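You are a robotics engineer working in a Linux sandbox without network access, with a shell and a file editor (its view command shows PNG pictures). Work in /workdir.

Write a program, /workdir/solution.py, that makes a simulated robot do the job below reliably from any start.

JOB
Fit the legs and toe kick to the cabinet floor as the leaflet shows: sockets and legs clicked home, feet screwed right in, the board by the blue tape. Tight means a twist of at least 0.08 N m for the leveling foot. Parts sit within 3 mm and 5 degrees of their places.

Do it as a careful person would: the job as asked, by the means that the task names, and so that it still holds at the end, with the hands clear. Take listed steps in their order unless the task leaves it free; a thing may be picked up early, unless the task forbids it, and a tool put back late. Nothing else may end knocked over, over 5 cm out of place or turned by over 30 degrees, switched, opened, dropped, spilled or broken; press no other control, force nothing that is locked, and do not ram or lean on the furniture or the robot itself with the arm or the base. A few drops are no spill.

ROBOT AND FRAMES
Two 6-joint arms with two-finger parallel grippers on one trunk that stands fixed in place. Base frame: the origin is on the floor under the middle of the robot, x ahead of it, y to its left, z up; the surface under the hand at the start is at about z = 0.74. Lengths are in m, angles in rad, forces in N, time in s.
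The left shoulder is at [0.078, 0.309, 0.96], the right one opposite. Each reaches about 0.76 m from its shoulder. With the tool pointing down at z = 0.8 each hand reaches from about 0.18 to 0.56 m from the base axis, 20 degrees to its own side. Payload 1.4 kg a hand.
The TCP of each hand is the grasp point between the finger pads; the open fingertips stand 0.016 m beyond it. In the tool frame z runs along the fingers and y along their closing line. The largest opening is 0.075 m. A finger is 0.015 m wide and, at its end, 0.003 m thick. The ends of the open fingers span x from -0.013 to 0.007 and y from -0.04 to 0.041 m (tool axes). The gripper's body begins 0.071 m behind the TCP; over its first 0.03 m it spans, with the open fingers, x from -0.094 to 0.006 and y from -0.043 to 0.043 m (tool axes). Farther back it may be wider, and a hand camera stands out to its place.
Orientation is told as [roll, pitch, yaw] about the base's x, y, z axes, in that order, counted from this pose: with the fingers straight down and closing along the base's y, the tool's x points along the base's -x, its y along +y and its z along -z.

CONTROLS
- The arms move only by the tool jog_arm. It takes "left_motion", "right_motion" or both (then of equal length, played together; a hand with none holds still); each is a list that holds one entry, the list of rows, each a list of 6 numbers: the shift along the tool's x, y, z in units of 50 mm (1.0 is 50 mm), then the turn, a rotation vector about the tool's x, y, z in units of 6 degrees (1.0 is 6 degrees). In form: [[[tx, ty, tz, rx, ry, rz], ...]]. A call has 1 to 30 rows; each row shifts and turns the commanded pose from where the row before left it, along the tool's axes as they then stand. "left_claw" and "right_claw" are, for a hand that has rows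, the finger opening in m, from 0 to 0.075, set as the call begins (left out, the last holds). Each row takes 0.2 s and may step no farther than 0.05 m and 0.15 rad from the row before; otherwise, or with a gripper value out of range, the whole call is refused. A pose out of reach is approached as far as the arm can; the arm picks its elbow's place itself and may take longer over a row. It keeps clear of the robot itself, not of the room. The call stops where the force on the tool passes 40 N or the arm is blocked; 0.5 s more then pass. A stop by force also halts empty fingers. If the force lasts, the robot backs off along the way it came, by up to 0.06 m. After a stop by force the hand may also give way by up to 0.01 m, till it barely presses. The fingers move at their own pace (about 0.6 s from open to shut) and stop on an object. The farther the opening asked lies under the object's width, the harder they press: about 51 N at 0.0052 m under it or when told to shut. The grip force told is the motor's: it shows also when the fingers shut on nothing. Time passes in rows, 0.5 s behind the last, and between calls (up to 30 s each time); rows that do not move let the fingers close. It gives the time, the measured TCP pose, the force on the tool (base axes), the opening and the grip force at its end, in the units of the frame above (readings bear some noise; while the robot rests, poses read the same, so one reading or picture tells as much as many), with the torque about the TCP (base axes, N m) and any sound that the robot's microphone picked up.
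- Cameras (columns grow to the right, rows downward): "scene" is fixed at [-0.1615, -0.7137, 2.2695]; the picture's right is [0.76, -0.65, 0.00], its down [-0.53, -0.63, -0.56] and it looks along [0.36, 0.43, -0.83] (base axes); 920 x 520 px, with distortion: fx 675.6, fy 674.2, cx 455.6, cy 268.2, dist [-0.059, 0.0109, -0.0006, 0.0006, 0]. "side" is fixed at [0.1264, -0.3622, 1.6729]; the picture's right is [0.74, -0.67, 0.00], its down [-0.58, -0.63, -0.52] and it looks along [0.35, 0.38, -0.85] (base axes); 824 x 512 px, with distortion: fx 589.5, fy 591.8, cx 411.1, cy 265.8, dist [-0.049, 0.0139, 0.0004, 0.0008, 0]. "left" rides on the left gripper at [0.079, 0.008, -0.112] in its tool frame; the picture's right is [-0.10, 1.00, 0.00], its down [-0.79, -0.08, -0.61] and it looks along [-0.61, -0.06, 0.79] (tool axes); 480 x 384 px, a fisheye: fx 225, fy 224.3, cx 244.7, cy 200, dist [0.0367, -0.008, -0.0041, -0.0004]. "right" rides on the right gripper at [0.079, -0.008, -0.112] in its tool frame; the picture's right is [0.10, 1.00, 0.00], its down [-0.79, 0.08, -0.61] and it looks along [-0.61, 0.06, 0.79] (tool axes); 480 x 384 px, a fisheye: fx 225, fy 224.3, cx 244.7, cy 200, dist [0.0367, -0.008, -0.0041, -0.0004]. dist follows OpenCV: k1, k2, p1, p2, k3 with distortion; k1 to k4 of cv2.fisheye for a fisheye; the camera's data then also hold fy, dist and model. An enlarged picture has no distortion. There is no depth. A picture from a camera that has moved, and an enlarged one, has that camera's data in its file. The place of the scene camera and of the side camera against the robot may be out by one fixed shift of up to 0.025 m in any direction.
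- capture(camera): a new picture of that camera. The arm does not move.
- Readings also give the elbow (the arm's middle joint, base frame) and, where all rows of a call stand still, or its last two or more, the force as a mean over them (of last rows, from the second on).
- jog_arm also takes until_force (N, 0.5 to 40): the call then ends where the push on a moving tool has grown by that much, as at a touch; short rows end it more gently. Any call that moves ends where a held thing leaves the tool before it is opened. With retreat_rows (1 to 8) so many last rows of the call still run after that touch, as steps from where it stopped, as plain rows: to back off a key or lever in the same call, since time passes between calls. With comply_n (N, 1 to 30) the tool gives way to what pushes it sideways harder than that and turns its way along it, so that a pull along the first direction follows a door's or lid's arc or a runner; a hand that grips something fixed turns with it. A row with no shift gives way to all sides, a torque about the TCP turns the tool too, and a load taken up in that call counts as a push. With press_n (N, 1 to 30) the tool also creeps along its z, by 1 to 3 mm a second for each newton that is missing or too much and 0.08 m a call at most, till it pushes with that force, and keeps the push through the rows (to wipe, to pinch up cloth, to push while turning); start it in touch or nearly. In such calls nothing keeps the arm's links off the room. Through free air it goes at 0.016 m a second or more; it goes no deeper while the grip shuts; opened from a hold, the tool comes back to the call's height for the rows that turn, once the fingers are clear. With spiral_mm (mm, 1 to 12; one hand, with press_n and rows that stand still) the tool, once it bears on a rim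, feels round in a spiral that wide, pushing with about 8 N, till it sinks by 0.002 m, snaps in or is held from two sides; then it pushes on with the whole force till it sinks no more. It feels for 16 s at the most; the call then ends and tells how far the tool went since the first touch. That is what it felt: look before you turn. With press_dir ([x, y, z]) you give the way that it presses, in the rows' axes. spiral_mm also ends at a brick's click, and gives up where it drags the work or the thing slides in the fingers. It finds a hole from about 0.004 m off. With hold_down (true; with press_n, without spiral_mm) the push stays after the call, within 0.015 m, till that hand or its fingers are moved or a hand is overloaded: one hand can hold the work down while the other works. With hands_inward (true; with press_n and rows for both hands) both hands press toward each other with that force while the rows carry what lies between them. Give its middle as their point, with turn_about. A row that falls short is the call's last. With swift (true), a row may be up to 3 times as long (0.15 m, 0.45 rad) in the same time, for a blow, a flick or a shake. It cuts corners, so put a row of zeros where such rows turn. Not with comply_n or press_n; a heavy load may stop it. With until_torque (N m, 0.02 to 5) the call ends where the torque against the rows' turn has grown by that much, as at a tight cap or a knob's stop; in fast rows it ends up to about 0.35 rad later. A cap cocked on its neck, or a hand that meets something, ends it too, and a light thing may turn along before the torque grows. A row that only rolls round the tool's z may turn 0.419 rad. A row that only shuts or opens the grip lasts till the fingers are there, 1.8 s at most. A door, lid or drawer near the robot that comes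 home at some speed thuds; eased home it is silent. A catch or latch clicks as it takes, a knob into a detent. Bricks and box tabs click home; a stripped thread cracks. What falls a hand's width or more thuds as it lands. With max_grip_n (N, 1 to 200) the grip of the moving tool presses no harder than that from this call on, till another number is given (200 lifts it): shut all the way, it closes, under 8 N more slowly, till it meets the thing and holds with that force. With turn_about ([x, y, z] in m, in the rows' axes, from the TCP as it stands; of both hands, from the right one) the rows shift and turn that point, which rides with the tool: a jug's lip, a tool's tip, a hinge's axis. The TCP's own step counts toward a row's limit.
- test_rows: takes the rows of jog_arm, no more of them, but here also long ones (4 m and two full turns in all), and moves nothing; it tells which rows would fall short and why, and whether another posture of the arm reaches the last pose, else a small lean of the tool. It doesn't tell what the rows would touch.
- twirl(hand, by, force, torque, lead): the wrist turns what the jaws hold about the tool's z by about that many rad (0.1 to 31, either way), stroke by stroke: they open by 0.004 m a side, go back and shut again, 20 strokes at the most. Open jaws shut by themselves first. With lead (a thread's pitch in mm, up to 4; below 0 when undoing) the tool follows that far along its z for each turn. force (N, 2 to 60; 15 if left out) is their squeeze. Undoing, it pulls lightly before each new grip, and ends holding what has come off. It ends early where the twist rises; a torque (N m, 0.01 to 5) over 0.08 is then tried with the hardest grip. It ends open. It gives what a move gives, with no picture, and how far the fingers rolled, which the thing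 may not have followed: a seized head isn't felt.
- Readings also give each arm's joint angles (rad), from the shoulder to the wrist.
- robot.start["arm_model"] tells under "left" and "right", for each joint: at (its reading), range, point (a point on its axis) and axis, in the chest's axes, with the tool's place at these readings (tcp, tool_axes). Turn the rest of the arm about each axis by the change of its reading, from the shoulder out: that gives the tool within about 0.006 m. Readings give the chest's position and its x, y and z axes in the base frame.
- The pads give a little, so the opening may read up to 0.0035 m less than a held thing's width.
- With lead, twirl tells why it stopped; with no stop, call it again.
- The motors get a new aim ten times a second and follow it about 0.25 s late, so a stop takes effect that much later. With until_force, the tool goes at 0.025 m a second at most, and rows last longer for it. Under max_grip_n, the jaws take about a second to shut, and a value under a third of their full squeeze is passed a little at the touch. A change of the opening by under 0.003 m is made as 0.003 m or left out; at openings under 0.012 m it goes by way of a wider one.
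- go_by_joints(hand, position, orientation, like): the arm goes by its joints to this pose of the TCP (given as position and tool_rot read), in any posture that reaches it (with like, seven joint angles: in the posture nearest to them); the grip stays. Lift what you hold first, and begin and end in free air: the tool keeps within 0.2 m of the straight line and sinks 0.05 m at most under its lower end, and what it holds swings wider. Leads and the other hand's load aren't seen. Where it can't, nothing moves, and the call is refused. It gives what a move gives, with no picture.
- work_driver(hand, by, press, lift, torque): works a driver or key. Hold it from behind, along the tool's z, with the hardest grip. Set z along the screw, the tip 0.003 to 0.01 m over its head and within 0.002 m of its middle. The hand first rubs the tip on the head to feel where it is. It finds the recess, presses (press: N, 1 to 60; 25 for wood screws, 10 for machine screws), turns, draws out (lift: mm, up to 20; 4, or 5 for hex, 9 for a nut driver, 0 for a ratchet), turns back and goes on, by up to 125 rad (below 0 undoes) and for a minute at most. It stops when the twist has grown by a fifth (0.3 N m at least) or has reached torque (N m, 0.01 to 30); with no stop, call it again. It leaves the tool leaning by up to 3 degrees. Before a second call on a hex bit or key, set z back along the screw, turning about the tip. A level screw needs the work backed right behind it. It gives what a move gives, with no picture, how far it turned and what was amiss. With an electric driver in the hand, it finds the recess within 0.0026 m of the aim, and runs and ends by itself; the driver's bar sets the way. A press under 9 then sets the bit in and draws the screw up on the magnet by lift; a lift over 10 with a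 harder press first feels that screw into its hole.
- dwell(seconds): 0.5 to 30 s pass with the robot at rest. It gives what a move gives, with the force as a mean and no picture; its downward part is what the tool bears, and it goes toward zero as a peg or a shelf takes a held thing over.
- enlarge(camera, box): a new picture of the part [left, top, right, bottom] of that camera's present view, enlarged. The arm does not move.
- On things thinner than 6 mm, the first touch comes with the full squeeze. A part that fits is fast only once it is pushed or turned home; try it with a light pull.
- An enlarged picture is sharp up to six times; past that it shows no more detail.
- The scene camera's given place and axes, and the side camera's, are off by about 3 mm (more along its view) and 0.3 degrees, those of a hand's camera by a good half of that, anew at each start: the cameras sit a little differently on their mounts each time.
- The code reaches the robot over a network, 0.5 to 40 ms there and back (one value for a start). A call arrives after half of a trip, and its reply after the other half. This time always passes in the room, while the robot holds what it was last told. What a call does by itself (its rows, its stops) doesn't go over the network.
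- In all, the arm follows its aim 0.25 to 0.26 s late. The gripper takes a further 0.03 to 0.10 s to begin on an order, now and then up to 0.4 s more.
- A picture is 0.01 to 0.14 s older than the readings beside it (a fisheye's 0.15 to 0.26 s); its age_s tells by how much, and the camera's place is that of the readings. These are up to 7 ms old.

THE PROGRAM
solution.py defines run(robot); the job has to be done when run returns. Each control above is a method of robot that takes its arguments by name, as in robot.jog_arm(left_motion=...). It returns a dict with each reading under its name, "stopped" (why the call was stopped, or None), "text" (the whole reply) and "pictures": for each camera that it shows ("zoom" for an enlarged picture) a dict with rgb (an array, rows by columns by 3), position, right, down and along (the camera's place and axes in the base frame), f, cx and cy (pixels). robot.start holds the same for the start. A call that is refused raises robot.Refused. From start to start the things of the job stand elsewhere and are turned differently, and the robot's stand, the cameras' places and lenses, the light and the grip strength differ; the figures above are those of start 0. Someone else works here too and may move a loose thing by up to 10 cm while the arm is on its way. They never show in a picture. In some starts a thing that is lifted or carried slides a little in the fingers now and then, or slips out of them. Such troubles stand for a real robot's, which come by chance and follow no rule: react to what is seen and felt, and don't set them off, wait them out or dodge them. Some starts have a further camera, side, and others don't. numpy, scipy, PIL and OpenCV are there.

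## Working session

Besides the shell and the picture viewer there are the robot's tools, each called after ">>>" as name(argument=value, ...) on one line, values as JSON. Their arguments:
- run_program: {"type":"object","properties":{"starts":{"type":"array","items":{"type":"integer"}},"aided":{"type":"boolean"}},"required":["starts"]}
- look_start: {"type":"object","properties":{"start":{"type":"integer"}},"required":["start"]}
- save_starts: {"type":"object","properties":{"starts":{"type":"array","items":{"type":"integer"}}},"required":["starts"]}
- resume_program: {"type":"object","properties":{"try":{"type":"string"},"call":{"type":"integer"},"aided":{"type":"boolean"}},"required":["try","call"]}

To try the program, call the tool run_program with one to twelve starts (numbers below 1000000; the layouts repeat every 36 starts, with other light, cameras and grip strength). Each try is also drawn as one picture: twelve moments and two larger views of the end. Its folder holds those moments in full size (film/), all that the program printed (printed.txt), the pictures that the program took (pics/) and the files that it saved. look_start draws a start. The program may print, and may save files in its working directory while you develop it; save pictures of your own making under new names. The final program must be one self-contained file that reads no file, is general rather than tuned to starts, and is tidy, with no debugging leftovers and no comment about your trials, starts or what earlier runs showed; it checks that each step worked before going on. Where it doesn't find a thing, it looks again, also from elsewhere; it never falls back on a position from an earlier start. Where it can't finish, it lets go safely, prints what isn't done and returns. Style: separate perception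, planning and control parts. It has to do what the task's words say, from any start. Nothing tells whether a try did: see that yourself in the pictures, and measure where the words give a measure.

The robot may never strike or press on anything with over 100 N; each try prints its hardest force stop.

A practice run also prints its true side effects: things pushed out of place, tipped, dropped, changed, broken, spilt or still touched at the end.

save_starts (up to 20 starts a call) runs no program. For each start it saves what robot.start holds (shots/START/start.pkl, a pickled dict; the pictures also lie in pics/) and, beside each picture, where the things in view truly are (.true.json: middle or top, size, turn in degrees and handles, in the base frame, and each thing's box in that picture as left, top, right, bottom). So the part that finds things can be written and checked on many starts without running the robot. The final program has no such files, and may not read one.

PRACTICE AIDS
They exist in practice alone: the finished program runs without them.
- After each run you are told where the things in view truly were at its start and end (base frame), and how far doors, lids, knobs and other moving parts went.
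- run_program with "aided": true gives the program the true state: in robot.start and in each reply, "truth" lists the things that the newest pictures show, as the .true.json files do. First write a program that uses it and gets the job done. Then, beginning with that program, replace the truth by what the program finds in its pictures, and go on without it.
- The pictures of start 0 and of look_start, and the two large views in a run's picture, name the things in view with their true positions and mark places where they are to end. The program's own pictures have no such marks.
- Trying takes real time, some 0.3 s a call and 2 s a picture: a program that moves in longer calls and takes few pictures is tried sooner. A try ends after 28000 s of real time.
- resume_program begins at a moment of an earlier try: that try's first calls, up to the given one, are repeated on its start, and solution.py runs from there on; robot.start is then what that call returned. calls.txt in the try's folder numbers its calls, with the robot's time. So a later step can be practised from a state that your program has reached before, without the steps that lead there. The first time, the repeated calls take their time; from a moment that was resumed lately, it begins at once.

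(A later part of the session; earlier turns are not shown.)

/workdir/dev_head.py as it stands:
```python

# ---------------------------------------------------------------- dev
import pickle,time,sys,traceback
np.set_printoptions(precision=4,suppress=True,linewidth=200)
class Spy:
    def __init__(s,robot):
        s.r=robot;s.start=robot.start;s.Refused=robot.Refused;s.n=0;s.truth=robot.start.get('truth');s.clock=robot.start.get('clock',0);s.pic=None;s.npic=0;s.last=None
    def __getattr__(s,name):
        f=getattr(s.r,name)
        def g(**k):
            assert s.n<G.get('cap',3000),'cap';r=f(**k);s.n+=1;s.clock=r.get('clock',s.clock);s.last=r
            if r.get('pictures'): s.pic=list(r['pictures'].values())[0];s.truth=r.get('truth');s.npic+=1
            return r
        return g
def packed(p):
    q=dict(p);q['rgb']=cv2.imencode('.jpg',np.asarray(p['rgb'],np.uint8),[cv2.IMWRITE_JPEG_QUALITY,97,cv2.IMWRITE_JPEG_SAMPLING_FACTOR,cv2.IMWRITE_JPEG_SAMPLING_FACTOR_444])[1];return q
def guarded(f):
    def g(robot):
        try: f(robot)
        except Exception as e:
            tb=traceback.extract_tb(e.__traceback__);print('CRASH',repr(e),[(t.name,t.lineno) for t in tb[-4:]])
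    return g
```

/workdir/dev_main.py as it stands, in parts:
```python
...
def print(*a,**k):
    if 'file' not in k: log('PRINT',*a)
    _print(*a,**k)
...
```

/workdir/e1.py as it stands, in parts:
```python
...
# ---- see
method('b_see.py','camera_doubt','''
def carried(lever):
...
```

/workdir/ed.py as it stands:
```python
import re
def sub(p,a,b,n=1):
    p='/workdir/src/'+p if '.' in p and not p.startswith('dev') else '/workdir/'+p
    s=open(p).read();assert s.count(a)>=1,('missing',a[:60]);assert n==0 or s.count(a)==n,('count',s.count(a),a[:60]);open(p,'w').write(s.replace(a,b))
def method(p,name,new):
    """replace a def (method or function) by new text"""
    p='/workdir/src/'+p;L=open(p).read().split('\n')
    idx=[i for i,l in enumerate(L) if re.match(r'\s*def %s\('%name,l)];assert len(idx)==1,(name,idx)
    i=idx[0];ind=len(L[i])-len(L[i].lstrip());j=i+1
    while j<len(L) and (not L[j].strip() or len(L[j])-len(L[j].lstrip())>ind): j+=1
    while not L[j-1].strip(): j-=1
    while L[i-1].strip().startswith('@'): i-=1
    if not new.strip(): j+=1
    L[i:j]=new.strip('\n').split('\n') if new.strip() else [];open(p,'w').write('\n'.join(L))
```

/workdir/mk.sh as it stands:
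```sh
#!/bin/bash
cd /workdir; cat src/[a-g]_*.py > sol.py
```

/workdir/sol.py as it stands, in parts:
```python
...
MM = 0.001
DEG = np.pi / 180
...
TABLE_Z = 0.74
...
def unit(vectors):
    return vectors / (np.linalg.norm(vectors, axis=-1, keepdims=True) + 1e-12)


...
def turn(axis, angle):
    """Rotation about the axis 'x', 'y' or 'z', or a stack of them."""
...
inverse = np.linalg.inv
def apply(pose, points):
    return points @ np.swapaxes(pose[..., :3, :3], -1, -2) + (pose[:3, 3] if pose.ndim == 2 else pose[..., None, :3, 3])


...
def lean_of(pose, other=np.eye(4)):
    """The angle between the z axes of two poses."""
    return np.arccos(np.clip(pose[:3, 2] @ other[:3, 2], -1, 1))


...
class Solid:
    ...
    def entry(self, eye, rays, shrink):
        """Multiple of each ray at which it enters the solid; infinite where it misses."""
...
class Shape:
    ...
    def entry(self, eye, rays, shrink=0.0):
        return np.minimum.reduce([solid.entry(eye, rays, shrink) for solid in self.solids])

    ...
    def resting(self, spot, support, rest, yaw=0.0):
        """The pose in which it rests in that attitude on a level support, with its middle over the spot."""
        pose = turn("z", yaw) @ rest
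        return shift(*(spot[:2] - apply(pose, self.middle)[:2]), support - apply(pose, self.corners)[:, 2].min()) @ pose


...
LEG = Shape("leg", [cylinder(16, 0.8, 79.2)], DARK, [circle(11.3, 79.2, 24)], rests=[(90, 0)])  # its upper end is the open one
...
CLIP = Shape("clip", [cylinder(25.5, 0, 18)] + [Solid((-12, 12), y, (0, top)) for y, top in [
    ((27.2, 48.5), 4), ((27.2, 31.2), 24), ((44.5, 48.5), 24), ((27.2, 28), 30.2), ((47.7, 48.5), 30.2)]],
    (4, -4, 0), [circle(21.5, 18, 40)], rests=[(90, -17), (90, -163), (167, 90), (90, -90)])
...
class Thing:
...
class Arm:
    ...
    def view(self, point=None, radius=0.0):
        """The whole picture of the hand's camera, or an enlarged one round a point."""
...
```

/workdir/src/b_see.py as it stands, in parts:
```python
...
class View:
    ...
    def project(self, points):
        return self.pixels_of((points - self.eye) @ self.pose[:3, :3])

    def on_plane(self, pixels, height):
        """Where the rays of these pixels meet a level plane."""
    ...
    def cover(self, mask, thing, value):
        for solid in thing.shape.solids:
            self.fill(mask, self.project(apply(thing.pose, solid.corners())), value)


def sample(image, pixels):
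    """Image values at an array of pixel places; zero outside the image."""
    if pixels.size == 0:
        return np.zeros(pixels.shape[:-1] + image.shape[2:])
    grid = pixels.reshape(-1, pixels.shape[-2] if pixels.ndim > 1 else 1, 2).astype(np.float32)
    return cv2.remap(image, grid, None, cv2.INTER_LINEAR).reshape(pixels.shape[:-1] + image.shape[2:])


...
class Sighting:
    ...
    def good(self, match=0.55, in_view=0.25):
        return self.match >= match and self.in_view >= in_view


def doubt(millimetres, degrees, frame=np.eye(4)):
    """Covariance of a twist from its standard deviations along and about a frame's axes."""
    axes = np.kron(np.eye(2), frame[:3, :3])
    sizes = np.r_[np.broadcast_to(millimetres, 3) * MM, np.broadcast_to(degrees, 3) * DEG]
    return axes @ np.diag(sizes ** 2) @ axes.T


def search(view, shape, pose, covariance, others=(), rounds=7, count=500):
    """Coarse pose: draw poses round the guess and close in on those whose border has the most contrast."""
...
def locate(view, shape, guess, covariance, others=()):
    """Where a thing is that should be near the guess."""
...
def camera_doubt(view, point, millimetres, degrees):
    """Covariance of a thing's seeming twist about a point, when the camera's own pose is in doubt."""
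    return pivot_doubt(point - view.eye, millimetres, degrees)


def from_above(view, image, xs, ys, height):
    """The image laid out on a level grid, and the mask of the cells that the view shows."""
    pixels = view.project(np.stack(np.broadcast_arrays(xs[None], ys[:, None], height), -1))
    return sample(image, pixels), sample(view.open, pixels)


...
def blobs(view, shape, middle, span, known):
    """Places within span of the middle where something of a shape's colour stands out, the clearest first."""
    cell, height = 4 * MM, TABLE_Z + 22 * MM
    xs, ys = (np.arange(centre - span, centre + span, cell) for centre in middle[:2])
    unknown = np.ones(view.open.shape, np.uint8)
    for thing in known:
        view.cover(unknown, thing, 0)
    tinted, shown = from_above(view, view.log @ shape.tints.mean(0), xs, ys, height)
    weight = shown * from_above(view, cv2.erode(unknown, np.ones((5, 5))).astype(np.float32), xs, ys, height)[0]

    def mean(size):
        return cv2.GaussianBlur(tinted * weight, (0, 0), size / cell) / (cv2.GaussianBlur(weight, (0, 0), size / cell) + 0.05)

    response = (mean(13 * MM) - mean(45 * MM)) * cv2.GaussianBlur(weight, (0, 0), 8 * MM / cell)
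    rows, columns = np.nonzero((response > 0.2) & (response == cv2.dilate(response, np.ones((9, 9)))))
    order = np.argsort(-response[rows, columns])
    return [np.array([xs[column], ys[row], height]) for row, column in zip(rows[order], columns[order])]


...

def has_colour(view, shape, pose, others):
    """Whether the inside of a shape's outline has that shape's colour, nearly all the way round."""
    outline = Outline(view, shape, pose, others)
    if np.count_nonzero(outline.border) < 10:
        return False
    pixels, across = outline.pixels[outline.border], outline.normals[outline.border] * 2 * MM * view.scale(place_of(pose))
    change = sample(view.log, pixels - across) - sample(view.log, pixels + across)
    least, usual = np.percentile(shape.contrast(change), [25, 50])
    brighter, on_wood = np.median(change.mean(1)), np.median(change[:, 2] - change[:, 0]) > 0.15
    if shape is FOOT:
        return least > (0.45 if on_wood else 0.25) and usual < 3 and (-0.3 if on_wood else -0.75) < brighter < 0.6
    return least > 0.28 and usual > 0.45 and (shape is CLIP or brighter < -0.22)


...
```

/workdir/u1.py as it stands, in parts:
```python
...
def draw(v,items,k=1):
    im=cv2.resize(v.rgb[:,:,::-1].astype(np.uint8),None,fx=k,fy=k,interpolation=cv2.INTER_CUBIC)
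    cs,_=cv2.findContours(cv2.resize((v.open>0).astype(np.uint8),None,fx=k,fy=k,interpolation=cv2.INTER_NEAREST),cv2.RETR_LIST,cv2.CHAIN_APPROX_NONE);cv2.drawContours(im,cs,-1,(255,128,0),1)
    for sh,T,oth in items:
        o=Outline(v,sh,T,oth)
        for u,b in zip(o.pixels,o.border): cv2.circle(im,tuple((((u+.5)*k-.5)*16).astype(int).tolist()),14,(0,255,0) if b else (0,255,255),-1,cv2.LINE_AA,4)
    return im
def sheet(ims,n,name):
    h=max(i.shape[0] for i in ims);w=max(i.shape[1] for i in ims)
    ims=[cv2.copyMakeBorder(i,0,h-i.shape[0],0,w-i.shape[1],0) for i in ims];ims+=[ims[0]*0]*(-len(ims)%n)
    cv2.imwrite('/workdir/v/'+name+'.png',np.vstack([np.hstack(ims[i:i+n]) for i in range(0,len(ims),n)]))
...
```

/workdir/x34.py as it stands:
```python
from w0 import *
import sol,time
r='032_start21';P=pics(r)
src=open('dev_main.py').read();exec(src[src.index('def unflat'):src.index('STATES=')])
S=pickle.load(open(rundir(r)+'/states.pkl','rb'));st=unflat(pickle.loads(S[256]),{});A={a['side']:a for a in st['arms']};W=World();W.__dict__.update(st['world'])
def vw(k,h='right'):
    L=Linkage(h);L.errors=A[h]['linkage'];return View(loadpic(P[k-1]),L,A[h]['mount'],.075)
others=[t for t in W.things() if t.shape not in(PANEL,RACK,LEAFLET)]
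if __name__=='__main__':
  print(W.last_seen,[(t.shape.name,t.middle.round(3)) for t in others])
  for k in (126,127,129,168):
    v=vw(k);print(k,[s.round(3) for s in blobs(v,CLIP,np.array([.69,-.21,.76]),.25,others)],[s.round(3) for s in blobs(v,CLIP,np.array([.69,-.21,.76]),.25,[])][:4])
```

```bash
cd /workdir; cat > e2.py <<'EOF'
from ed import *
method('b_see.py','cover','')
method('b_see.py','shows','''
    def meets(self, points, thing, margin):
        """The multiple of the way to each point at which the sight meets a thing, swollen by the margin."""
        rays, entries = points - self.eye, np.full(len(points), np.inf)
        near = np.linalg.norm(np.cross(unit(rays), thing.middle - self.eye), axis=1) < thing.shape.radius + 2 * margin
        if near.any():
            entries[near] = thing.shape.entry(apply(inverse(thing.pose), self.eye), rays[near] @ thing.pose[:3, :3], -margin)
        return entries

    def shows(self, points, others=(), tints=None):
        """Which points are in the picture, not hidden by the hand or the others, and not seen against those tints."""
        seen = sample(self.open, self.project(points)) > 0.5
        for thing in others:
            seen &= self.meets(points, thing, 1 * MM) > (9.0 if np.array_equal(thing.shape.tints, tints) else 0.985)
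        return seen
''')
sub('b_see.py','''    unknown = np.ones(view.open.shape, np.uint8)
    for thing in known:
        view.cover(unknown, thing, 0)
    tinted, shown = from_above(view, view.log @ shape.tints.mean(0), xs, ys, height)
    weight = shown * from_above(view, cv2.erode(unknown, np.ones((5, 5))).astype(np.float32), xs, ys, height)[0]
''','''    cells = np.stack(np.broadcast_arrays(xs[None], ys[:, None], height), -1).reshape(-1, 3)
    tinted, weight = from_above(view, view.log @ shape.tints.mean(0), xs, ys, height)
    for thing in known:
        weight *= np.isinf(view.meets(cells, thing, 4 * MM)).reshape(weight.shape)
''')
sub('b_see.py','''def has_colour(''','''def identify_askew(view, shapes, spot, support, others):
    """The like for a part that leans on something, in any attitude at all."""
    found, aim_doubt = [], camera_doubt(view, spot, 3, 0.6)
    for shape in shapes:
        guesses = [shape.resting(spot, support, turn("y", tilt * DEG) @ turn("z", spin * DEG), yaw * DEG)
                   for tilt in range(15, 180, 30) for yaw in np.linspace(0, 360, 3 + int(9 * np.sin(tilt * DEG)), endpoint=False)
                   for spin in range(0, 360, 360 if shape.round else 45)]
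        trials = [search(view, shape, guess, aim_doubt + doubt((10, 10, 3), 12), others, count=250) for guess in guesses]
        for pose, _ in sorted(trials, key=lambda trial: -trial[1])[:12]:
            sighting = locate(view, shape, pose, doubt(4, 8), others)
            if sighting.good(0.75, 0.6) and has_colour(view, shape, sighting.pose, others):
                found.append((sighting.match + sighting.detail, Thing(shape, sighting.pose, shape is not LEG)))
    return max(found, key=lambda item: item[0], default=(0, None))[1]


def has_colour(''')
EOF
python e2.py; ./mk.sh; cat > x35.py <<'EOF'
from x34 import *
for k in (126,127,129,172):
    t0=time.time();v=vw(k);print(k,[s.round(3) for s in blobs(v,CLIP,np.array([.69,-.21,.76]),.25,others)],time.time()-t0)
ims=[]
for k,sp in ((169,(.688,-.2)),(173,(.648,-.228)),(179,(.648,-.228)),(174,(.5,-.07))):
    v=vw(k);spot=v.on_plane(v.size/2,.762);t0=time.time();t=identify_askew(v,[CLIP],spot,TABLE_Z,others)
    x=t and locate(v,CLIP,t.pose,doubt(1,1),others)
    print(k,spot,t and (t.middle,lean_of(t.pose)/DEG,apply(t.pose,CLIP.corners)[:,2].min(),x.match,x.detail,x.in_view),time.time()-t0)
    ims.append(draw(v,[(CLIP,t.pose,others)] if t else [],400/v.size[1]))
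sheet(ims,4,'a')
EOF
OMP_NUM_THREADS=1 python x35.py
```

```text
126 [array([ 0.688, -0.184,  0.762]), array([0.936, 0.036, 0.762]), array([ 0.936, -0.028,  0.762]), array([ 0.936, -0.128,  0.762])] 0.036911964416503906
127 [array([ 0.684, -0.18 ,  0.762]), array([0.936, 0.016, 0.762]), array([ 0.936, -0.024,  0.762]), array([ 0.936, -0.172,  0.762])] 0.03570866584777832
129 [array([ 0.684, -0.216,  0.762]), array([ 0.936, -0.012,  0.762]), array([0.596, 0.004, 0.762]), array([ 0.44 , -0.152,  0.762])] 0.03576064109802246
172 [array([ 0.66 , -0.224,  0.762]), array([ 0.936, -0.184,  0.762]), array([ 0.936, -0.068,  0.762]), array([0.592, 0.004, 0.762]), array([ 0.44 , -0.152,  0.762])] 0.037574052810668945
169 [ 0.6853 -0.1939  0.762 ] (array([ 0.6911, -0.2122,  0.7641]), np.float64(90.63291684269004), np.float64(0.738552379598159), np.float64(0.9328358208955224), np.float64(0.8159722222222222), np.float64(1.0)) 9.07906198501587
173 [ 0.6506 -0.229   0.762 ] None 9.581287622451782
179 [ 0.6298 -0.2353  0.762 ] None 8.562648057937622
174 [ 0.472  -0.1172  0.762 ] None 9.329744815826416
```

View /workdir/v/a.png

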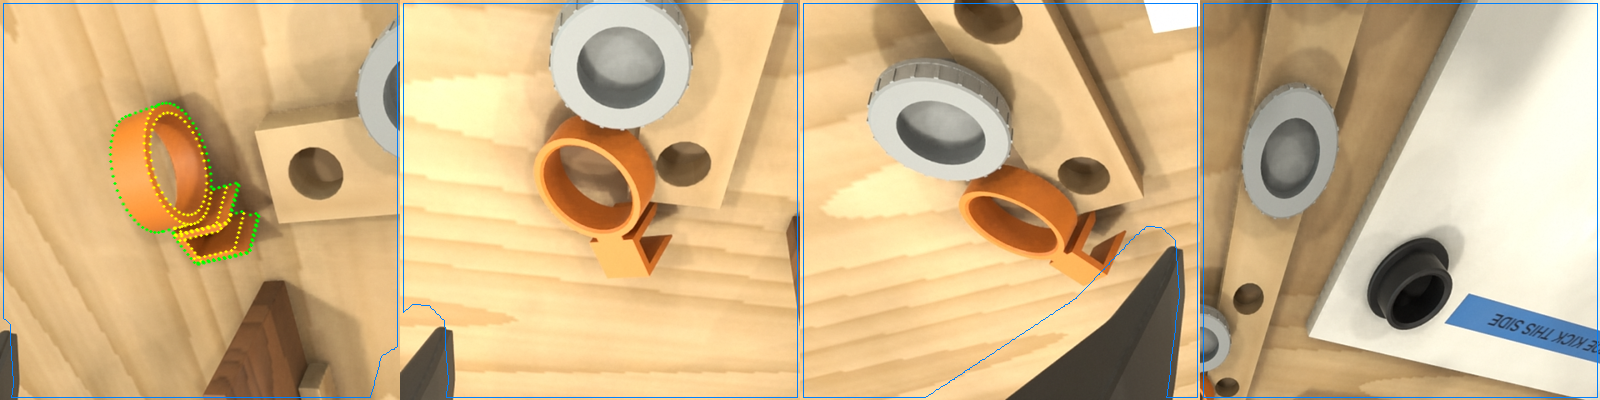

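```bash
cd /workdir; cat > x35.py <<'EOF'
from x34 import *
ims=[]
for k in (173,179):
    view=v=vw(k);spot=v.on_plane(v.size/2,.762);shape=CLIP;support=TABLE_Z;aim_doubt=camera_doubt(view, spot, 3, 0.6)
    guesses = [shape.resting(spot, support, turn("y", tilt * DEG) @ turn("z", spin * DEG), yaw * DEG)
                   for tilt in range(15, 180, 30) for yaw in np.linspace(0, 360, 3 + int(9 * np.sin(tilt * DEG)), endpoint=False)
                   for spin in range(0, 360, 360 if shape.round else 45)]
    trials = [search(view, shape, guess, aim_doubt + doubt((10, 10, 3), 12), others, count=250) for guess in guesses]
    R=[]
    for i,(pose, sc) in enumerate(sorted(trials, key=lambda trial: -trial[1])[:40]):
        s=locate(view, shape, pose, doubt(4, 8), others);R.append((s.match+s.detail,i,sc,s))
    R.sort(key=lambda r:-r[0])
    for _,i,sc,s in R[:4]:
        print(k,i,'%.2f m%.2f d%.2f v%.2f tilt %.0f'%(sc,s.match,s.detail,s.in_view,lean_of(s.pose)/DEG),has_colour(v,CLIP,s.pose,others),apply(s.pose,CLIP.corners)[:,2].min().round(3),apply(s.pose,CLIP.middle).round(3))
        ims.append(draw(v,[(CLIP,s.pose,others)],400/v.size[1]))
sheet(ims,4,'a')
EOF
OMP_NUM_THREADS=1 python x35.py
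```

```text
173 3 0.71 m0.51 d0.51 v0.97 tilt 157 False 0.743 [ 0.638 -0.23   0.756]
173 13 0.59 m0.53 d0.48 v1.00 tilt 131 False 0.732 [ 0.633 -0.222  0.779]
173 16 0.57 m0.51 d0.51 v0.97 tilt 156 False 0.733 [ 0.649 -0.229  0.745]
173 38 0.53 m0.48 d0.44 v0.97 tilt 154 False 0.734 [ 0.645 -0.229  0.748]
179 27 0.59 m0.51 d0.43 v0.94 tilt 47 True 0.724 [ 0.643 -0.23   0.753]
179 30 0.59 m0.53 d0.37 v1.00 tilt 62 True 0.733 [ 0.632 -0.222  0.784]
179 12 0.61 m0.50 d0.33 v0.97 tilt 135 True 0.731 [ 0.627 -0.214  0.776]
179 2 0.69 m0.48 d0.35 v1.00 tilt 132 False 0.743 [ 0.655 -0.224  0.763]
```

View /workdir/v/a.png

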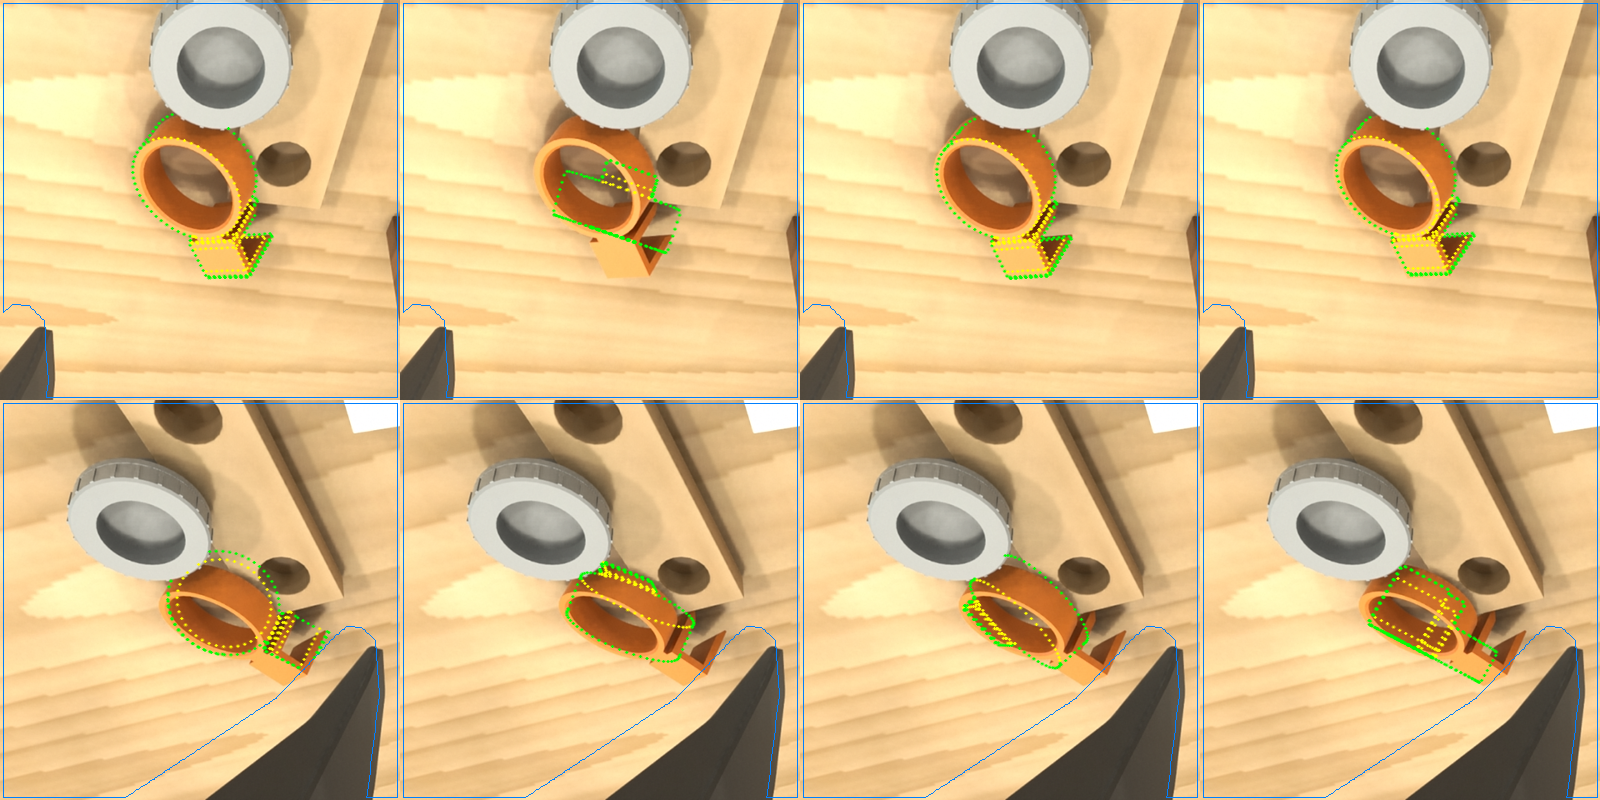

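```bash
cd /workdir; wc src/*.py; cat mk.sh dv.sh; cat dev_b.py
```

```text
   471   3246  23473 src/a_base.py
   429   3037  24948 src/b_see.py
   440   3416  26444 src/c_plan.py
   261   1602  14310 src/d_act.py
   374   2470  22300 src/e_job.py
   425   2531  21649 src/f_fit.py
   157    617   6568 src/g_job.py
  2557  16919 139692 total
#!/bin/bash
cd /workdir; cat src/[a-g]_*.py > sol.py
#!/bin/bash
cd /workdir; ./mk.sh; cat sol.py dev_head.py dev_main.py $1 > solution.py; python -c "import solution"
@guarded
def run(robot):
    job=setup(robot);G['cap']=800
    try:
        if job.persist(job.prepare):
            for t in job.world.loose: log(brief(t),t.ends_known)
            log('panel',mm(place_of(job.world.panel.pose)),'%.1f'%(yaw_of(job.world.panel.pose)/DEG),[mm(a.linkage.errors[8:11]) for a in job.arms],len([t for t in job.world.fixtures if t.shape is LEAFLET]))
            G['verbose']=1;checkpoint(job,'room');job.TRIES=4
            globals()['CLIP_LEAD']=0.0
            if job.persist(job.make_room) and all(job.persist(job.fit,sh,h) for sh in(SOCKET,CLIP) for h in CLIP_HOLES):
                W=job.world
                for sh in (LEG,FOOT):
                    for h in HOLES: W.fitted[sh,h]=Thing(sh,W.home(sh,h))
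                job.persist(job.fit_board)
        if not job.persist(job.withdraw): job.give_up()
    finally: finish(job)
```

```bash
cd /workdir; cat src/f_fit.py
```

```text
DIP = 7 * MM  # fine moves end with this much of a descent
FULL_TURN = 2 * np.pi * THREAD_LENGTH / THREAD_PITCH  # takes a foot to the end of its thread
FREE_RUN, SURELY_TIGHT = FULL_TURN - 45 * DEG, FULL_TURN + 90 * DEG
TIGHT = 0.08  # N m
RUNNING_PUSH, TIGHTENING_PUSH = 5.0, 13.0  # these raise the friction of the socket, against which a foot is turned


class Fitter:
    """The hands' skills. Each checks its result and raises Setback if that is amiss."""

    def __init__(self, world, planner, scout):
        self.world, self.planner, self.scout = world, planner, scout

    # ---------------------------------------------------------------- taking and leaving

    def over(self, arm, tool, thing):
        """The tool's pose, raised until the fingertips clear the top of the thing."""
        top = apply(thing.pose, thing.shape.corners)[:, 2].max()
        return self.planner.above(arm, tool, max(HOVER, top + 28 * MM - tool[2, 3]))

    def close_in(self, arm, thing, grasp, opening, measure):
        """Bring the open fingers round a thing, measuring it anew on the way. They stay over whatever their tips touch."""
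        planned, raised = thing.middle, 0.0
        self.scout.go(arm, arm.linkage.read_joints(self.over(arm, thing.pose @ grasp, thing)), opening)
        for count in range(7):
            measure(count > 0)
            goal = shift(0, 0, raised) @ thing.pose @ grasp
            if np.linalg.norm(thing.middle - planned) > 25 * MM or arm.linkage.slack(arm.linkage.read_joints(goal)) < -0.05:
                raise Setback(f"the {thing.shape.name} is not where the hand can take it")
            if np.linalg.norm(place_of(goal) - place_of(arm.pose)) < (1.5 + 0.3 * count) * MM:
                break
            stopped = arm.steer(goal, 6 * MM, DIP, until_force=10)
            short = arm.pose[2, 3] - goal[2, 3]
            if stopped or short > 2.5 * MM and arm.read_pose[2, 3] - arm.aim[2, 3] > 4.5 * MM:
                raised += max(short, 0) + 1 * MM
                if raised > 7.5 * MM:
                    raise Setback(f"something is in the fingers' way to the {thing.shape.name}")
        arm.tare()

    def seize(self, move):
        """Close the fingers on a loose thing; returns the opening with which they came."""
        arm, thing = move.arm, move.thing
        opening = self.planner.roomy_costs(arm, (thing.pose @ move.grasp)[None], move.width, HOVER, [thing])[1][0]
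        self.close_in(arm, thing, move.grasp, opening, lambda again: self.scout.sight(arm, thing, again))
        arm.grip()
        self.world.loose.remove(thing)
        arm.load = Load(thing, inverse(arm.pose) @ thing.pose, move.width)
        arm.load.seat[1, 3] -= apply(arm.load.seat, thing.shape.middle)[1]
        return opening

    def take(self, move):
        arm, thing, opening = move.arm, move.thing, self.seize(move)
        if not arm.holds(move.width) or arm.steer(self.planner.above(arm, arm.pose, HOVER), 8 * MM, until_force=14):
            self.world.lose(thing)
            self.let_go(arm, opening)
            raise Setback(f"the {thing.shape.name} did not come up with the hand")
        self.check_hold(arm)
        if not self.scout.sight_load(arm, 0.0):
            raise Setback(f"the {thing.shape.name} in the hand can't be made out")
        aside = np.clip(apply(arm.load.seat, thing.shape.middle)[1], -2 * MM, 2 * MM)
        arm.linkage.errors[12] -= aside / 2
        arm.load.seat[1, 3] -= aside / 2

    @staticmethod
    def check_hold(arm):
        if not arm.holds(arm.load.width):
            raise Setback(f"the {arm.load.thing.shape.name} slipped out of the hand")

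    def let_go(self, arm, opening):
        """Open the fingers and lift them clear of what they held."""
        thing = arm.load.thing
        arm.relax()
        thing.pose, arm.load = arm.pose @ arm.load.seat, None
        arm.play([], claw=opening, rest=4)
        arm.steer(self.over(arm, arm.pose, thing), step=8 * MM)

    def carry(self, arm, goal, rise, pressed=False):
        """Bring the load over its goal; returns the goal as spun for the arm, and the opening to let go with."""
        goal, opening = self.planner.spin_for(arm, goal, rise, pressed)
        self.scout.go(arm, arm.linkage.read_joints(shift(0, 0, rise) @ goal @ inverse(arm.load.seat)))
        self.check_hold(arm)
        return goal, opening

    def set_down(self, arm, goal):
        """Stand or lay the load on the panel."""
        thing = arm.load.thing
        goal, opening = self.carry(arm, goal, 22 * MM)
        seen_level = inverse(self.world.panel.pose)
        goal = self.scout.sight_panel(arm, arm.view()).pose @ seen_level @ goal
        if thing.shape is not BOARD:
            self.scout.sight_load(arm, 0.2)
        goal = spun_like(goal, thing.pose) if thing.shape.round else goal
        for height in (9 * MM, 5 * MM):
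            arm.steer(shift(0, 0, height) @ goal @ inverse(arm.load.seat), 6 * MM, DIP)
        arm.tare()
        arm.steer(shift(0, 0, -2.5 * MM) @ goal @ inverse(arm.load.seat), step=1.5 * MM, until_force=3.5)
        self.let_go(arm, opening)
        self.world.loose.append(thing)
        if thing.shape is not BOARD:
            self.scout.sight(arm, thing)

    def back_off(self, arm):
        """Lift a hand out from among the parts."""
        arm.relax()
        if self.planner.clearance(arm, arm.joints[None], arm.width, load=arm.load)[0] < 15 * MM:
            if not arm.load and 5 * MM < arm.width < 60 * MM:
                arm.play([], claw=arm.width + 12 * MM, rest=4)
            arm.steer(self.planner.above(arm, arm.pose, 45 * MM), step=6 * MM, until_force=20)

    def put_aside(self, arm):
        """Set the load down wherever the hand can."""
        self.set_down(arm, self.planner.resting_place(arm))

    def lower_and_let_go(self, arm):
        """As a last resort, lower the load straight down until it rests on something, and leave it there."""
        arm.tare()
        bottom = apply(arm.pose @ arm.load.seat, arm.load.thing.shape.corners)[:, 2].min()
        arm.steer(shift(0, 0, TABLE_Z - bottom) @ arm.pose, step=2 * MM, until_force=4)
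        self.let_go(arm, opening_for(arm.load.width))

    def drag(self, thing, arm, tool, draw, push, measure):
        """Hook a thing with the shut fingertips and draw it along under a push."""
        hook = inverse(thing.pose) @ tool
        self.scout.go(arm, arm.linkage.read_joints(self.planner.above(arm, tool, 25 * MM)), 0.0)
        for height in (14 * MM, 9 * MM):
            measure()
            arm.steer(self.planner.above(arm, thing.pose @ hook, height), step=6 * MM, until_force=8)
        arm.tare()
        arm.steer(thing.pose @ hook, step=1.5 * MM, until_force=3)
        shares = np.linspace(0, 1, 12)[:, None]
        arm.bear(shift(*(shares * draw).T) @ arm.pose, np.minimum(4 * shares, 1) * push, FINGERTIP, [arm.lag] * len(shares), until_force=22)
        arm.relax()
        arm.steer(self.planner.above(arm, shift(*-6 * MM * unit(draw)) @ arm.pose, 40 * MM), step=6 * MM)

    def rake(self, thing, arm, tool, draw):
        """Draw a part nearer that is too far to grasp."""
        self.drag(thing, arm, shift(0, 0, -4 * MM) @ tool, draw, 1.5 * unit(draw) - 2 * UP, lambda: self.scout.sight(arm, thing))
        thing.pose = shift(*draw) @ thing.pose
        self.world.lose(thing)

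    def pull_panel(self, arm, tool, draw):
        """Draw the panel a little nearer by its far edge."""
        panel = self.world.panel
        self.drag(panel, arm, tool, draw + 7 * MM * unit(draw), 6 * unit(draw) - 2.5 * UP, lambda: self.scout.sight_panel(arm, arm.view()))
        self.world.move_panel(shift(*draw) @ panel.pose)
        self.scout.check_panel()

    # ---------------------------------------------------------------- putting parts in

    def line_up(self, arm, gauge):
        """Steer the load to just over the mouth of its place, as the gauge shows it; returns its home."""
        load, shape = arm.load, arm.load.thing.shape
        for count in range(10):
            self.check_hold(arm)
            home = gauge()
            home = spun_like(home, load.thing.pose) if shape.round else home
            misses = apply(inverse(home) @ load.thing.pose, TIPS.get(shape, np.zeros((1, 3))))
            misses[:, :2] -= TIPS.get(shape, np.zeros((1, 3)))[:, :2]
            gap, aside = misses[:, 2].min() - DEPTH[shape], np.linalg.norm(misses[:, :2], axis=1).max()
            askew = np.linalg.norm(rotation_vector(load.thing.pose @ inverse(home)))
            near = (0.45 + 0.2 * count + 0.8 * (shape is BOARD)) * MM
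            if count and gap < 8 * MM and aside < near and askew < (1.2 + 0.2 * count) * DEG:
                break
            if askew > 5 * DEG and np.isinf(self.planner.pose_costs(arm, (home @ inverse(load.seat))[None], load.width, 0, reserve=0)[0]):
                raise Setback(f"the {shape.name} has shifted in the hand")
            wanted = home @ shift(0, 0, DEPTH[shape] + (4.5 if count else 6.5) * MM)
            if askew < 0.7 * DEG and shape is not BOARD:
                wanted[:3, :3] = load.thing.pose[:3, :3]
            arm.steer(wanted @ inverse(load.seat), 4 * MM, DIP, until_force=9)
        return home

    def slide_in(self, arm, gauge, rest=0.0):
        """Slide the load into the mouth of its place and on toward its rest height.

        Returns the plunge and its depth at which the load is to rest, or None twice if the load does not enter.
        """
        load, shape = arm.load, arm.load.thing.shape
        for _ in range(2):
            home = self.line_up(arm, gauge)
            height = apply(inverse(home) @ load.thing.pose, TIPS.get(shape, np.zeros((1, 3))))[:, 2].mean()
            plunge, mouth = Plunge(arm, place_of(load.seat) * (shape is not BOARD), -home[:3, 2]), height - DEPTH[shape]
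            plunge.go(mouth + 8 * MM)
            if plunge.depth < mouth + 5 * MM:
                plunge.wiggle(5, 2.5 * MM)
                plunge.go(mouth + 9 * MM)
            self.check_hold(arm)
            if plunge.depth > mouth + 5 * MM:
                plunge.go(height - rest + 1 * MM, until_force=7)
                return plunge, height - rest
            plunge.go(mouth - 9 * MM)
        return None, None

    @staticmethod
    def press_home(plunge, force, done):
        """Press until done; in between, let the hand give way to whatever wedges the load."""
        for attempt in range(3):
            if not done():
                if attempt:
                    plunge.arm.relax()
                    plunge.start = shift(*-plunge.depth * plunge.down) @ plunge.arm.pose
                    plunge.wiggle(min(force, 12), 1.5 * MM)
                plunge.press(force + 3 * attempt, done)

    def present(self, arm, hole):
        """Bring the load over its place and see how it now sits in the hand; returns the opening to let go with.

        A leg is measured on the way, over the bare panel, for its end is lost against a dark socket.
        """
        shape = arm.load.thing.shape
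        home, rise = self.world.home(shape, hole), DEPTH[shape] + 18 * MM
        if shape is LEG:
            inward = 70 * MM * unit((place_of(self.world.panel.pose) - place_of(home)) * [1, 1, 0])
            goal = self.planner.spin_for(arm, home, rise, True)[0]
            joints = arm.linkage.read_joints(shift(*inward + rise * UP) @ goal @ inverse(arm.load.seat))
            if arm.linkage.slack(joints) > SLACK / 2:
                self.scout.go(arm, joints)
                self.check_hold(arm)
                self.scout.sight_load(arm, 0.18)
        opening = self.carry(arm, home, rise, shape in CLICKING)[1]
        if shape is not LEG:
            self.scout.sight_load(arm, 0.22)
        return opening

    def insert(self, arm, hole, lean):
        """Slide the load into its place and press it home; what takes it may lean by so many degrees."""
        shape, clicks = arm.load.thing.shape, arm.clicks
        rest = THREAD_LENGTH if shape is FOOT else 0.0
        for _ in range(2):
            opening = self.present(arm, hole)
            plunge, bottom = self.slide_in(arm, lambda: self.scout.gauge(arm, hole, lean), rest)
            if plunge:
                break
        else:
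            raise Setback(f"the {shape.name} would not go into its place")
        if shape in CLICKING:
            self.press_home(plunge, 32, lambda: arm.clicks > clicks)
        else:
            plunge.press(5)
            self.press_home(plunge, 7, lambda: plunge.depth > bottom - 2 * MM)
        unheard = shape in CLICKING and arm.clicks <= clicks
        self.leave(arm, hole, opening, rest, -np.inf if unheard else 3.5 * MM, arm.clicks > clicks)

    def press_again(self, move, hole):
        """Grip a part that stands in its place without having clicked, and press it home."""
        arm, opening = move.arm, self.seize(move)
        self.check_hold(arm)
        clicks = arm.clicks
        self.press_home(Plunge(arm, place_of(arm.load.seat)), 32, lambda: arm.clicks > clicks)
        self.leave(arm, hole, opening, 0.0, (3.5 if arm.clicks > clicks else 1.5) * MM, arm.clicks > clicks)

    def leave(self, arm, hole, opening, rest, tolerance, clicked):
        """Let go of a part in its place, and see that it stands within the tolerance of its rest height."""
        thing, shape, home = arm.load.thing, arm.load.thing.shape, clicked
        self.let_go(arm, opening)
        thing.pose = self.world.home(shape, hole) @ shift(0, 0, rest)
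        self.world.fitted[shape, hole] = thing
        try:
            height = self.scout.height_of_fitted(arm, shape, hole, rise=2.5 if clicked else 5)
            home = clicked if height is None else height < rest + tolerance
        finally:
            if not home:
                self.world.unfit(shape, hole)
        if not home:
            raise Setback(f"the {shape.name} did not go right home")

    # ---------------------------------------------------------------- the board

    def take_board(self, move, pinch, force):
        """Pinch the board with that force, keep it upright while it rises out of its stand, and only then grip it hard.

        From above the board shows poorly, so the hand finds its way by the panel.
        """
        arm, board = move.arm, move.thing
        local = inverse(self.world.panel.pose) @ board.pose

        def measure(again):
            self.scout.match_panel(arm, arm.view())
            board.pose = self.world.panel.pose @ local

        self.close_in(arm, board, pinch, BOARD_OPENING, measure)
        start = arm.pose
        arm.grip(force)
        self.world.loose.remove(board)
        arm.load = Load(board, inverse(move.grasp), move.width)
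        for rise in np.arange(0, 37, 6) * MM:
            arm.steer(self.planner.above(arm, start, rise), step=3 * MM, rest=1)
        arm.grip()
        self.check_hold(arm)

    def insert_board(self, arm):
        """Slide the board down into both channels; it arrives with its foot swung away from the legs."""
        lean = self.planner.board_lean(arm)
        self.carry(arm, self.world.home(BOARD, None) @ lean @ shift(0, 9 * MM, 0) @ turn("x", 7 * DEG), DEPTH[BOARD] + 25 * MM)
        nudge = Nudge(arm)
        watcher = self.scout.post_watcher(arm, self.scout.on_panel(0, 0.11, 0.04), 0.5, 55 * DEG)
        plunge, bottom = self.slide_in(arm, lambda: self.scout.gauge_held_board(arm, watcher) @ lean)
        if not plunge:
            raise Setback("the board would not go into the clips")
        plunge.press(8)
        self.press_home(plunge, 14, lambda: plunge.depth > bottom - 1.5 * MM)
        arm.relax()
        self.leave_board(nudge, watcher)

    def stand_board(self, nudge, watcher, tilt, back, push):
        """Centre the board in its channels and stand it on their floors.

        A clip has play on its socket, and tips over under the board unless its ring has been drawn out against the socket.
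        """
        arm = nudge.arm
        arm.steer(shift(0, 0, 3 * MM) @ arm.pose, step=2 * MM)
        home = self.scout.gauge_held_board(arm, watcher)
        nudge.to(home @ shift(0, 0, 2.5 * MM))
        nudge.to(home @ shift(0, 1.6 * MM, 2.5 * MM), 2.5 * home[:3, 1])
        nudge.rest()
        drawn = inverse(home) @ arm.pose @ arm.load.seat
        goal = home @ shift(0, drawn[1, 3] - back * MM, 0) @ turn("z", yaw_of(drawn)) @ turn("x", -tilt * DEG)
        for height in (2 * MM, 1 * MM):
            nudge.to(shift(0, 0, height) @ goal)
        nudge.to(shift(0, 0, -0.5 * MM) @ goal, -push * UP)
        nudge.rest(-3 * UP)

    def leave_board(self, nudge, watcher):
        pass

    # ---------------------------------------------------------------- screwing

    def foot_height(self, arm, hole):
        height = self.scout.height_of_fitted(arm, FOOT, hole)
        if height is None:
            raise Setback("the foot to be screwed in can't be made out")
        return height

    def stroke(self, crank, hole, steps, push):
        def counted():
            for step in steps:
                self.world.turned[hole] += step
                yield step

        crank.stroke(counted(), push)

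    def watch_crank(self, crank, hole):
        """Check that the open hand is still round the foot's home, and that the foot sinks as it should."""
        height = self.foot_height(crank.arm, hole)
        if np.linalg.norm(crank.miss(self.world.home(FOOT, hole))[:2]) > 4 * MM:
            raise Setback("the hand has strayed from the foot")
        if abs(height - crank.height) > 3.2 * MM:
            self.world.turned[hole] = np.clip(FULL_TURN * (1 - (height - 1 * MM) / THREAD_LENGTH), 0, FREE_RUN)
            self.world.tight.discard(hole)
            raise Setback("the foot does not follow its thread")

    def screw(self, hole):
        """Screw a foot in until it is tight."""
        foot, turned = self.world.fitted[FOOT, hole], self.world.turned
        height = THREAD_LENGTH * max(1 - turned[hole] / FULL_TURN, 0)
        foot.pose = self.world.home(FOOT, hole) @ shift(0, 0, THREAD_LENGTH / 2)
        arm, grasp, sweep = self.planner.stroke(foot)
        foot.pose = self.world.home(FOOT, hole) @ shift(0, 0, height)
        self.close_in(arm, foot, grasp, opening_for(FOOT_WIDTH), lambda again: self.foot_height(arm, hole))
        crank = Crank(arm, self.world.home(FOOT, hole), grasp, sweep, height)
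        crank.rehearse(lambda: self.scout.sight_panel(arm, arm.view()) and self.world.home(FOOT, hole))
        while turned[hole] < FREE_RUN - 1 * DEG:
            self.stroke(crank, hole, [min(sweep, FREE_RUN - turned[hole])], RUNNING_PUSH)
            self.watch_crank(crank, hole)
        (self.tighten_with_clip if hole in CLIP_HOLES else self.tighten)(crank, hole)
        self.watch_crank(crank, hole)
        self.world.screwed.add(hole)
        arm.steer(self.over(arm, arm.pose, foot), 8 * MM)

    def tighten(self, crank, hole):
        """Turn a foot on past the end of its thread, where its leg turns along, and press harder until the twist is enough."""
        push = TIGHTENING_PUSH
        while hole not in self.world.tight:
            if push > 2 * TIGHTENING_PUSH:
                raise Setback("the foot does not come tight")
            self.stroke(crank, hole, np.array([0.8, 0.1, 0.1]) * crank.sweep, push)
            if self.world.turned[hole] > SURELY_TIGHT:
                push += 4
                if crank.added_twist > TIGHT:
                    self.world.tight.add(hole)

    def tighten_with_clip(self, crank, hole):
        """Turn a foot on in small steps until it is tight, while the other hand's camera watches the clip on its leg.

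        A clip that is taken past its home is taken on round, for turning back would loosen the foot.
        """
        channel, span, world = apply(self.world.home(CLIP, hole), CLIP_CHANNEL.middle), 24 * DEG, self.world
        seen = []  # the clip's turn, and the foot's

        def next_step():
            """How far to turn on; None if the clip is hidden where it matters."""
            yaw = self.scout.clip_turn(watcher, hole)
            if yaw is None:
                far = hole in world.tight and seen and seen[-1][0] % (2 * np.pi) + seen[-1][1] - world.turned[hole] > 2 * span
                return span if far else None
            seen.append((yaw, world.turned[hole]))
            yaws = np.array(seen)[:, 0]
            followed = wrap(np.median(yaws[:5]) - yaws[-2:])
            if followed.min() > 2.5 * DEG or crank.added_twist > TIGHT * (1.2 if followed[-1] > 1 * DEG else 1.8):
                world.tight.add(hole)
            if hole not in world.tight:
                return (0.2 if followed[-1] > 2.5 * DEG else 1.5 if followed[-1] > 1 * DEG else 3.2) * DEG
            left = yaw % (2 * np.pi)
            return 0.0 if abs(yaw) < 4.5 * DEG else max(left - 14 * DEG, 0.7 * left)

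        def steps():
            room = span
            while room > 1 * DEG and (step := next_step()):
                yield min(room, step)
                room -= step

        for first in np.array([0, 0.5, 1, 0.25, 0.75]) * (crank.sweep - span):
            crank.swing(first + span)
            swept = crank.arm.body()
            crank.swing(first)
            watcher = self.scout.post_watcher(crank.arm, channel, 0.38, 50 * DEG, swept)
            for _ in range(25):
                step = next_step()
                if step == 0:
                    return
                if step is None:
                    break
                self.stroke(crank, hole, steps(), TIGHTENING_PUSH)
        raise Setback("the clip does not come round to its place")
```

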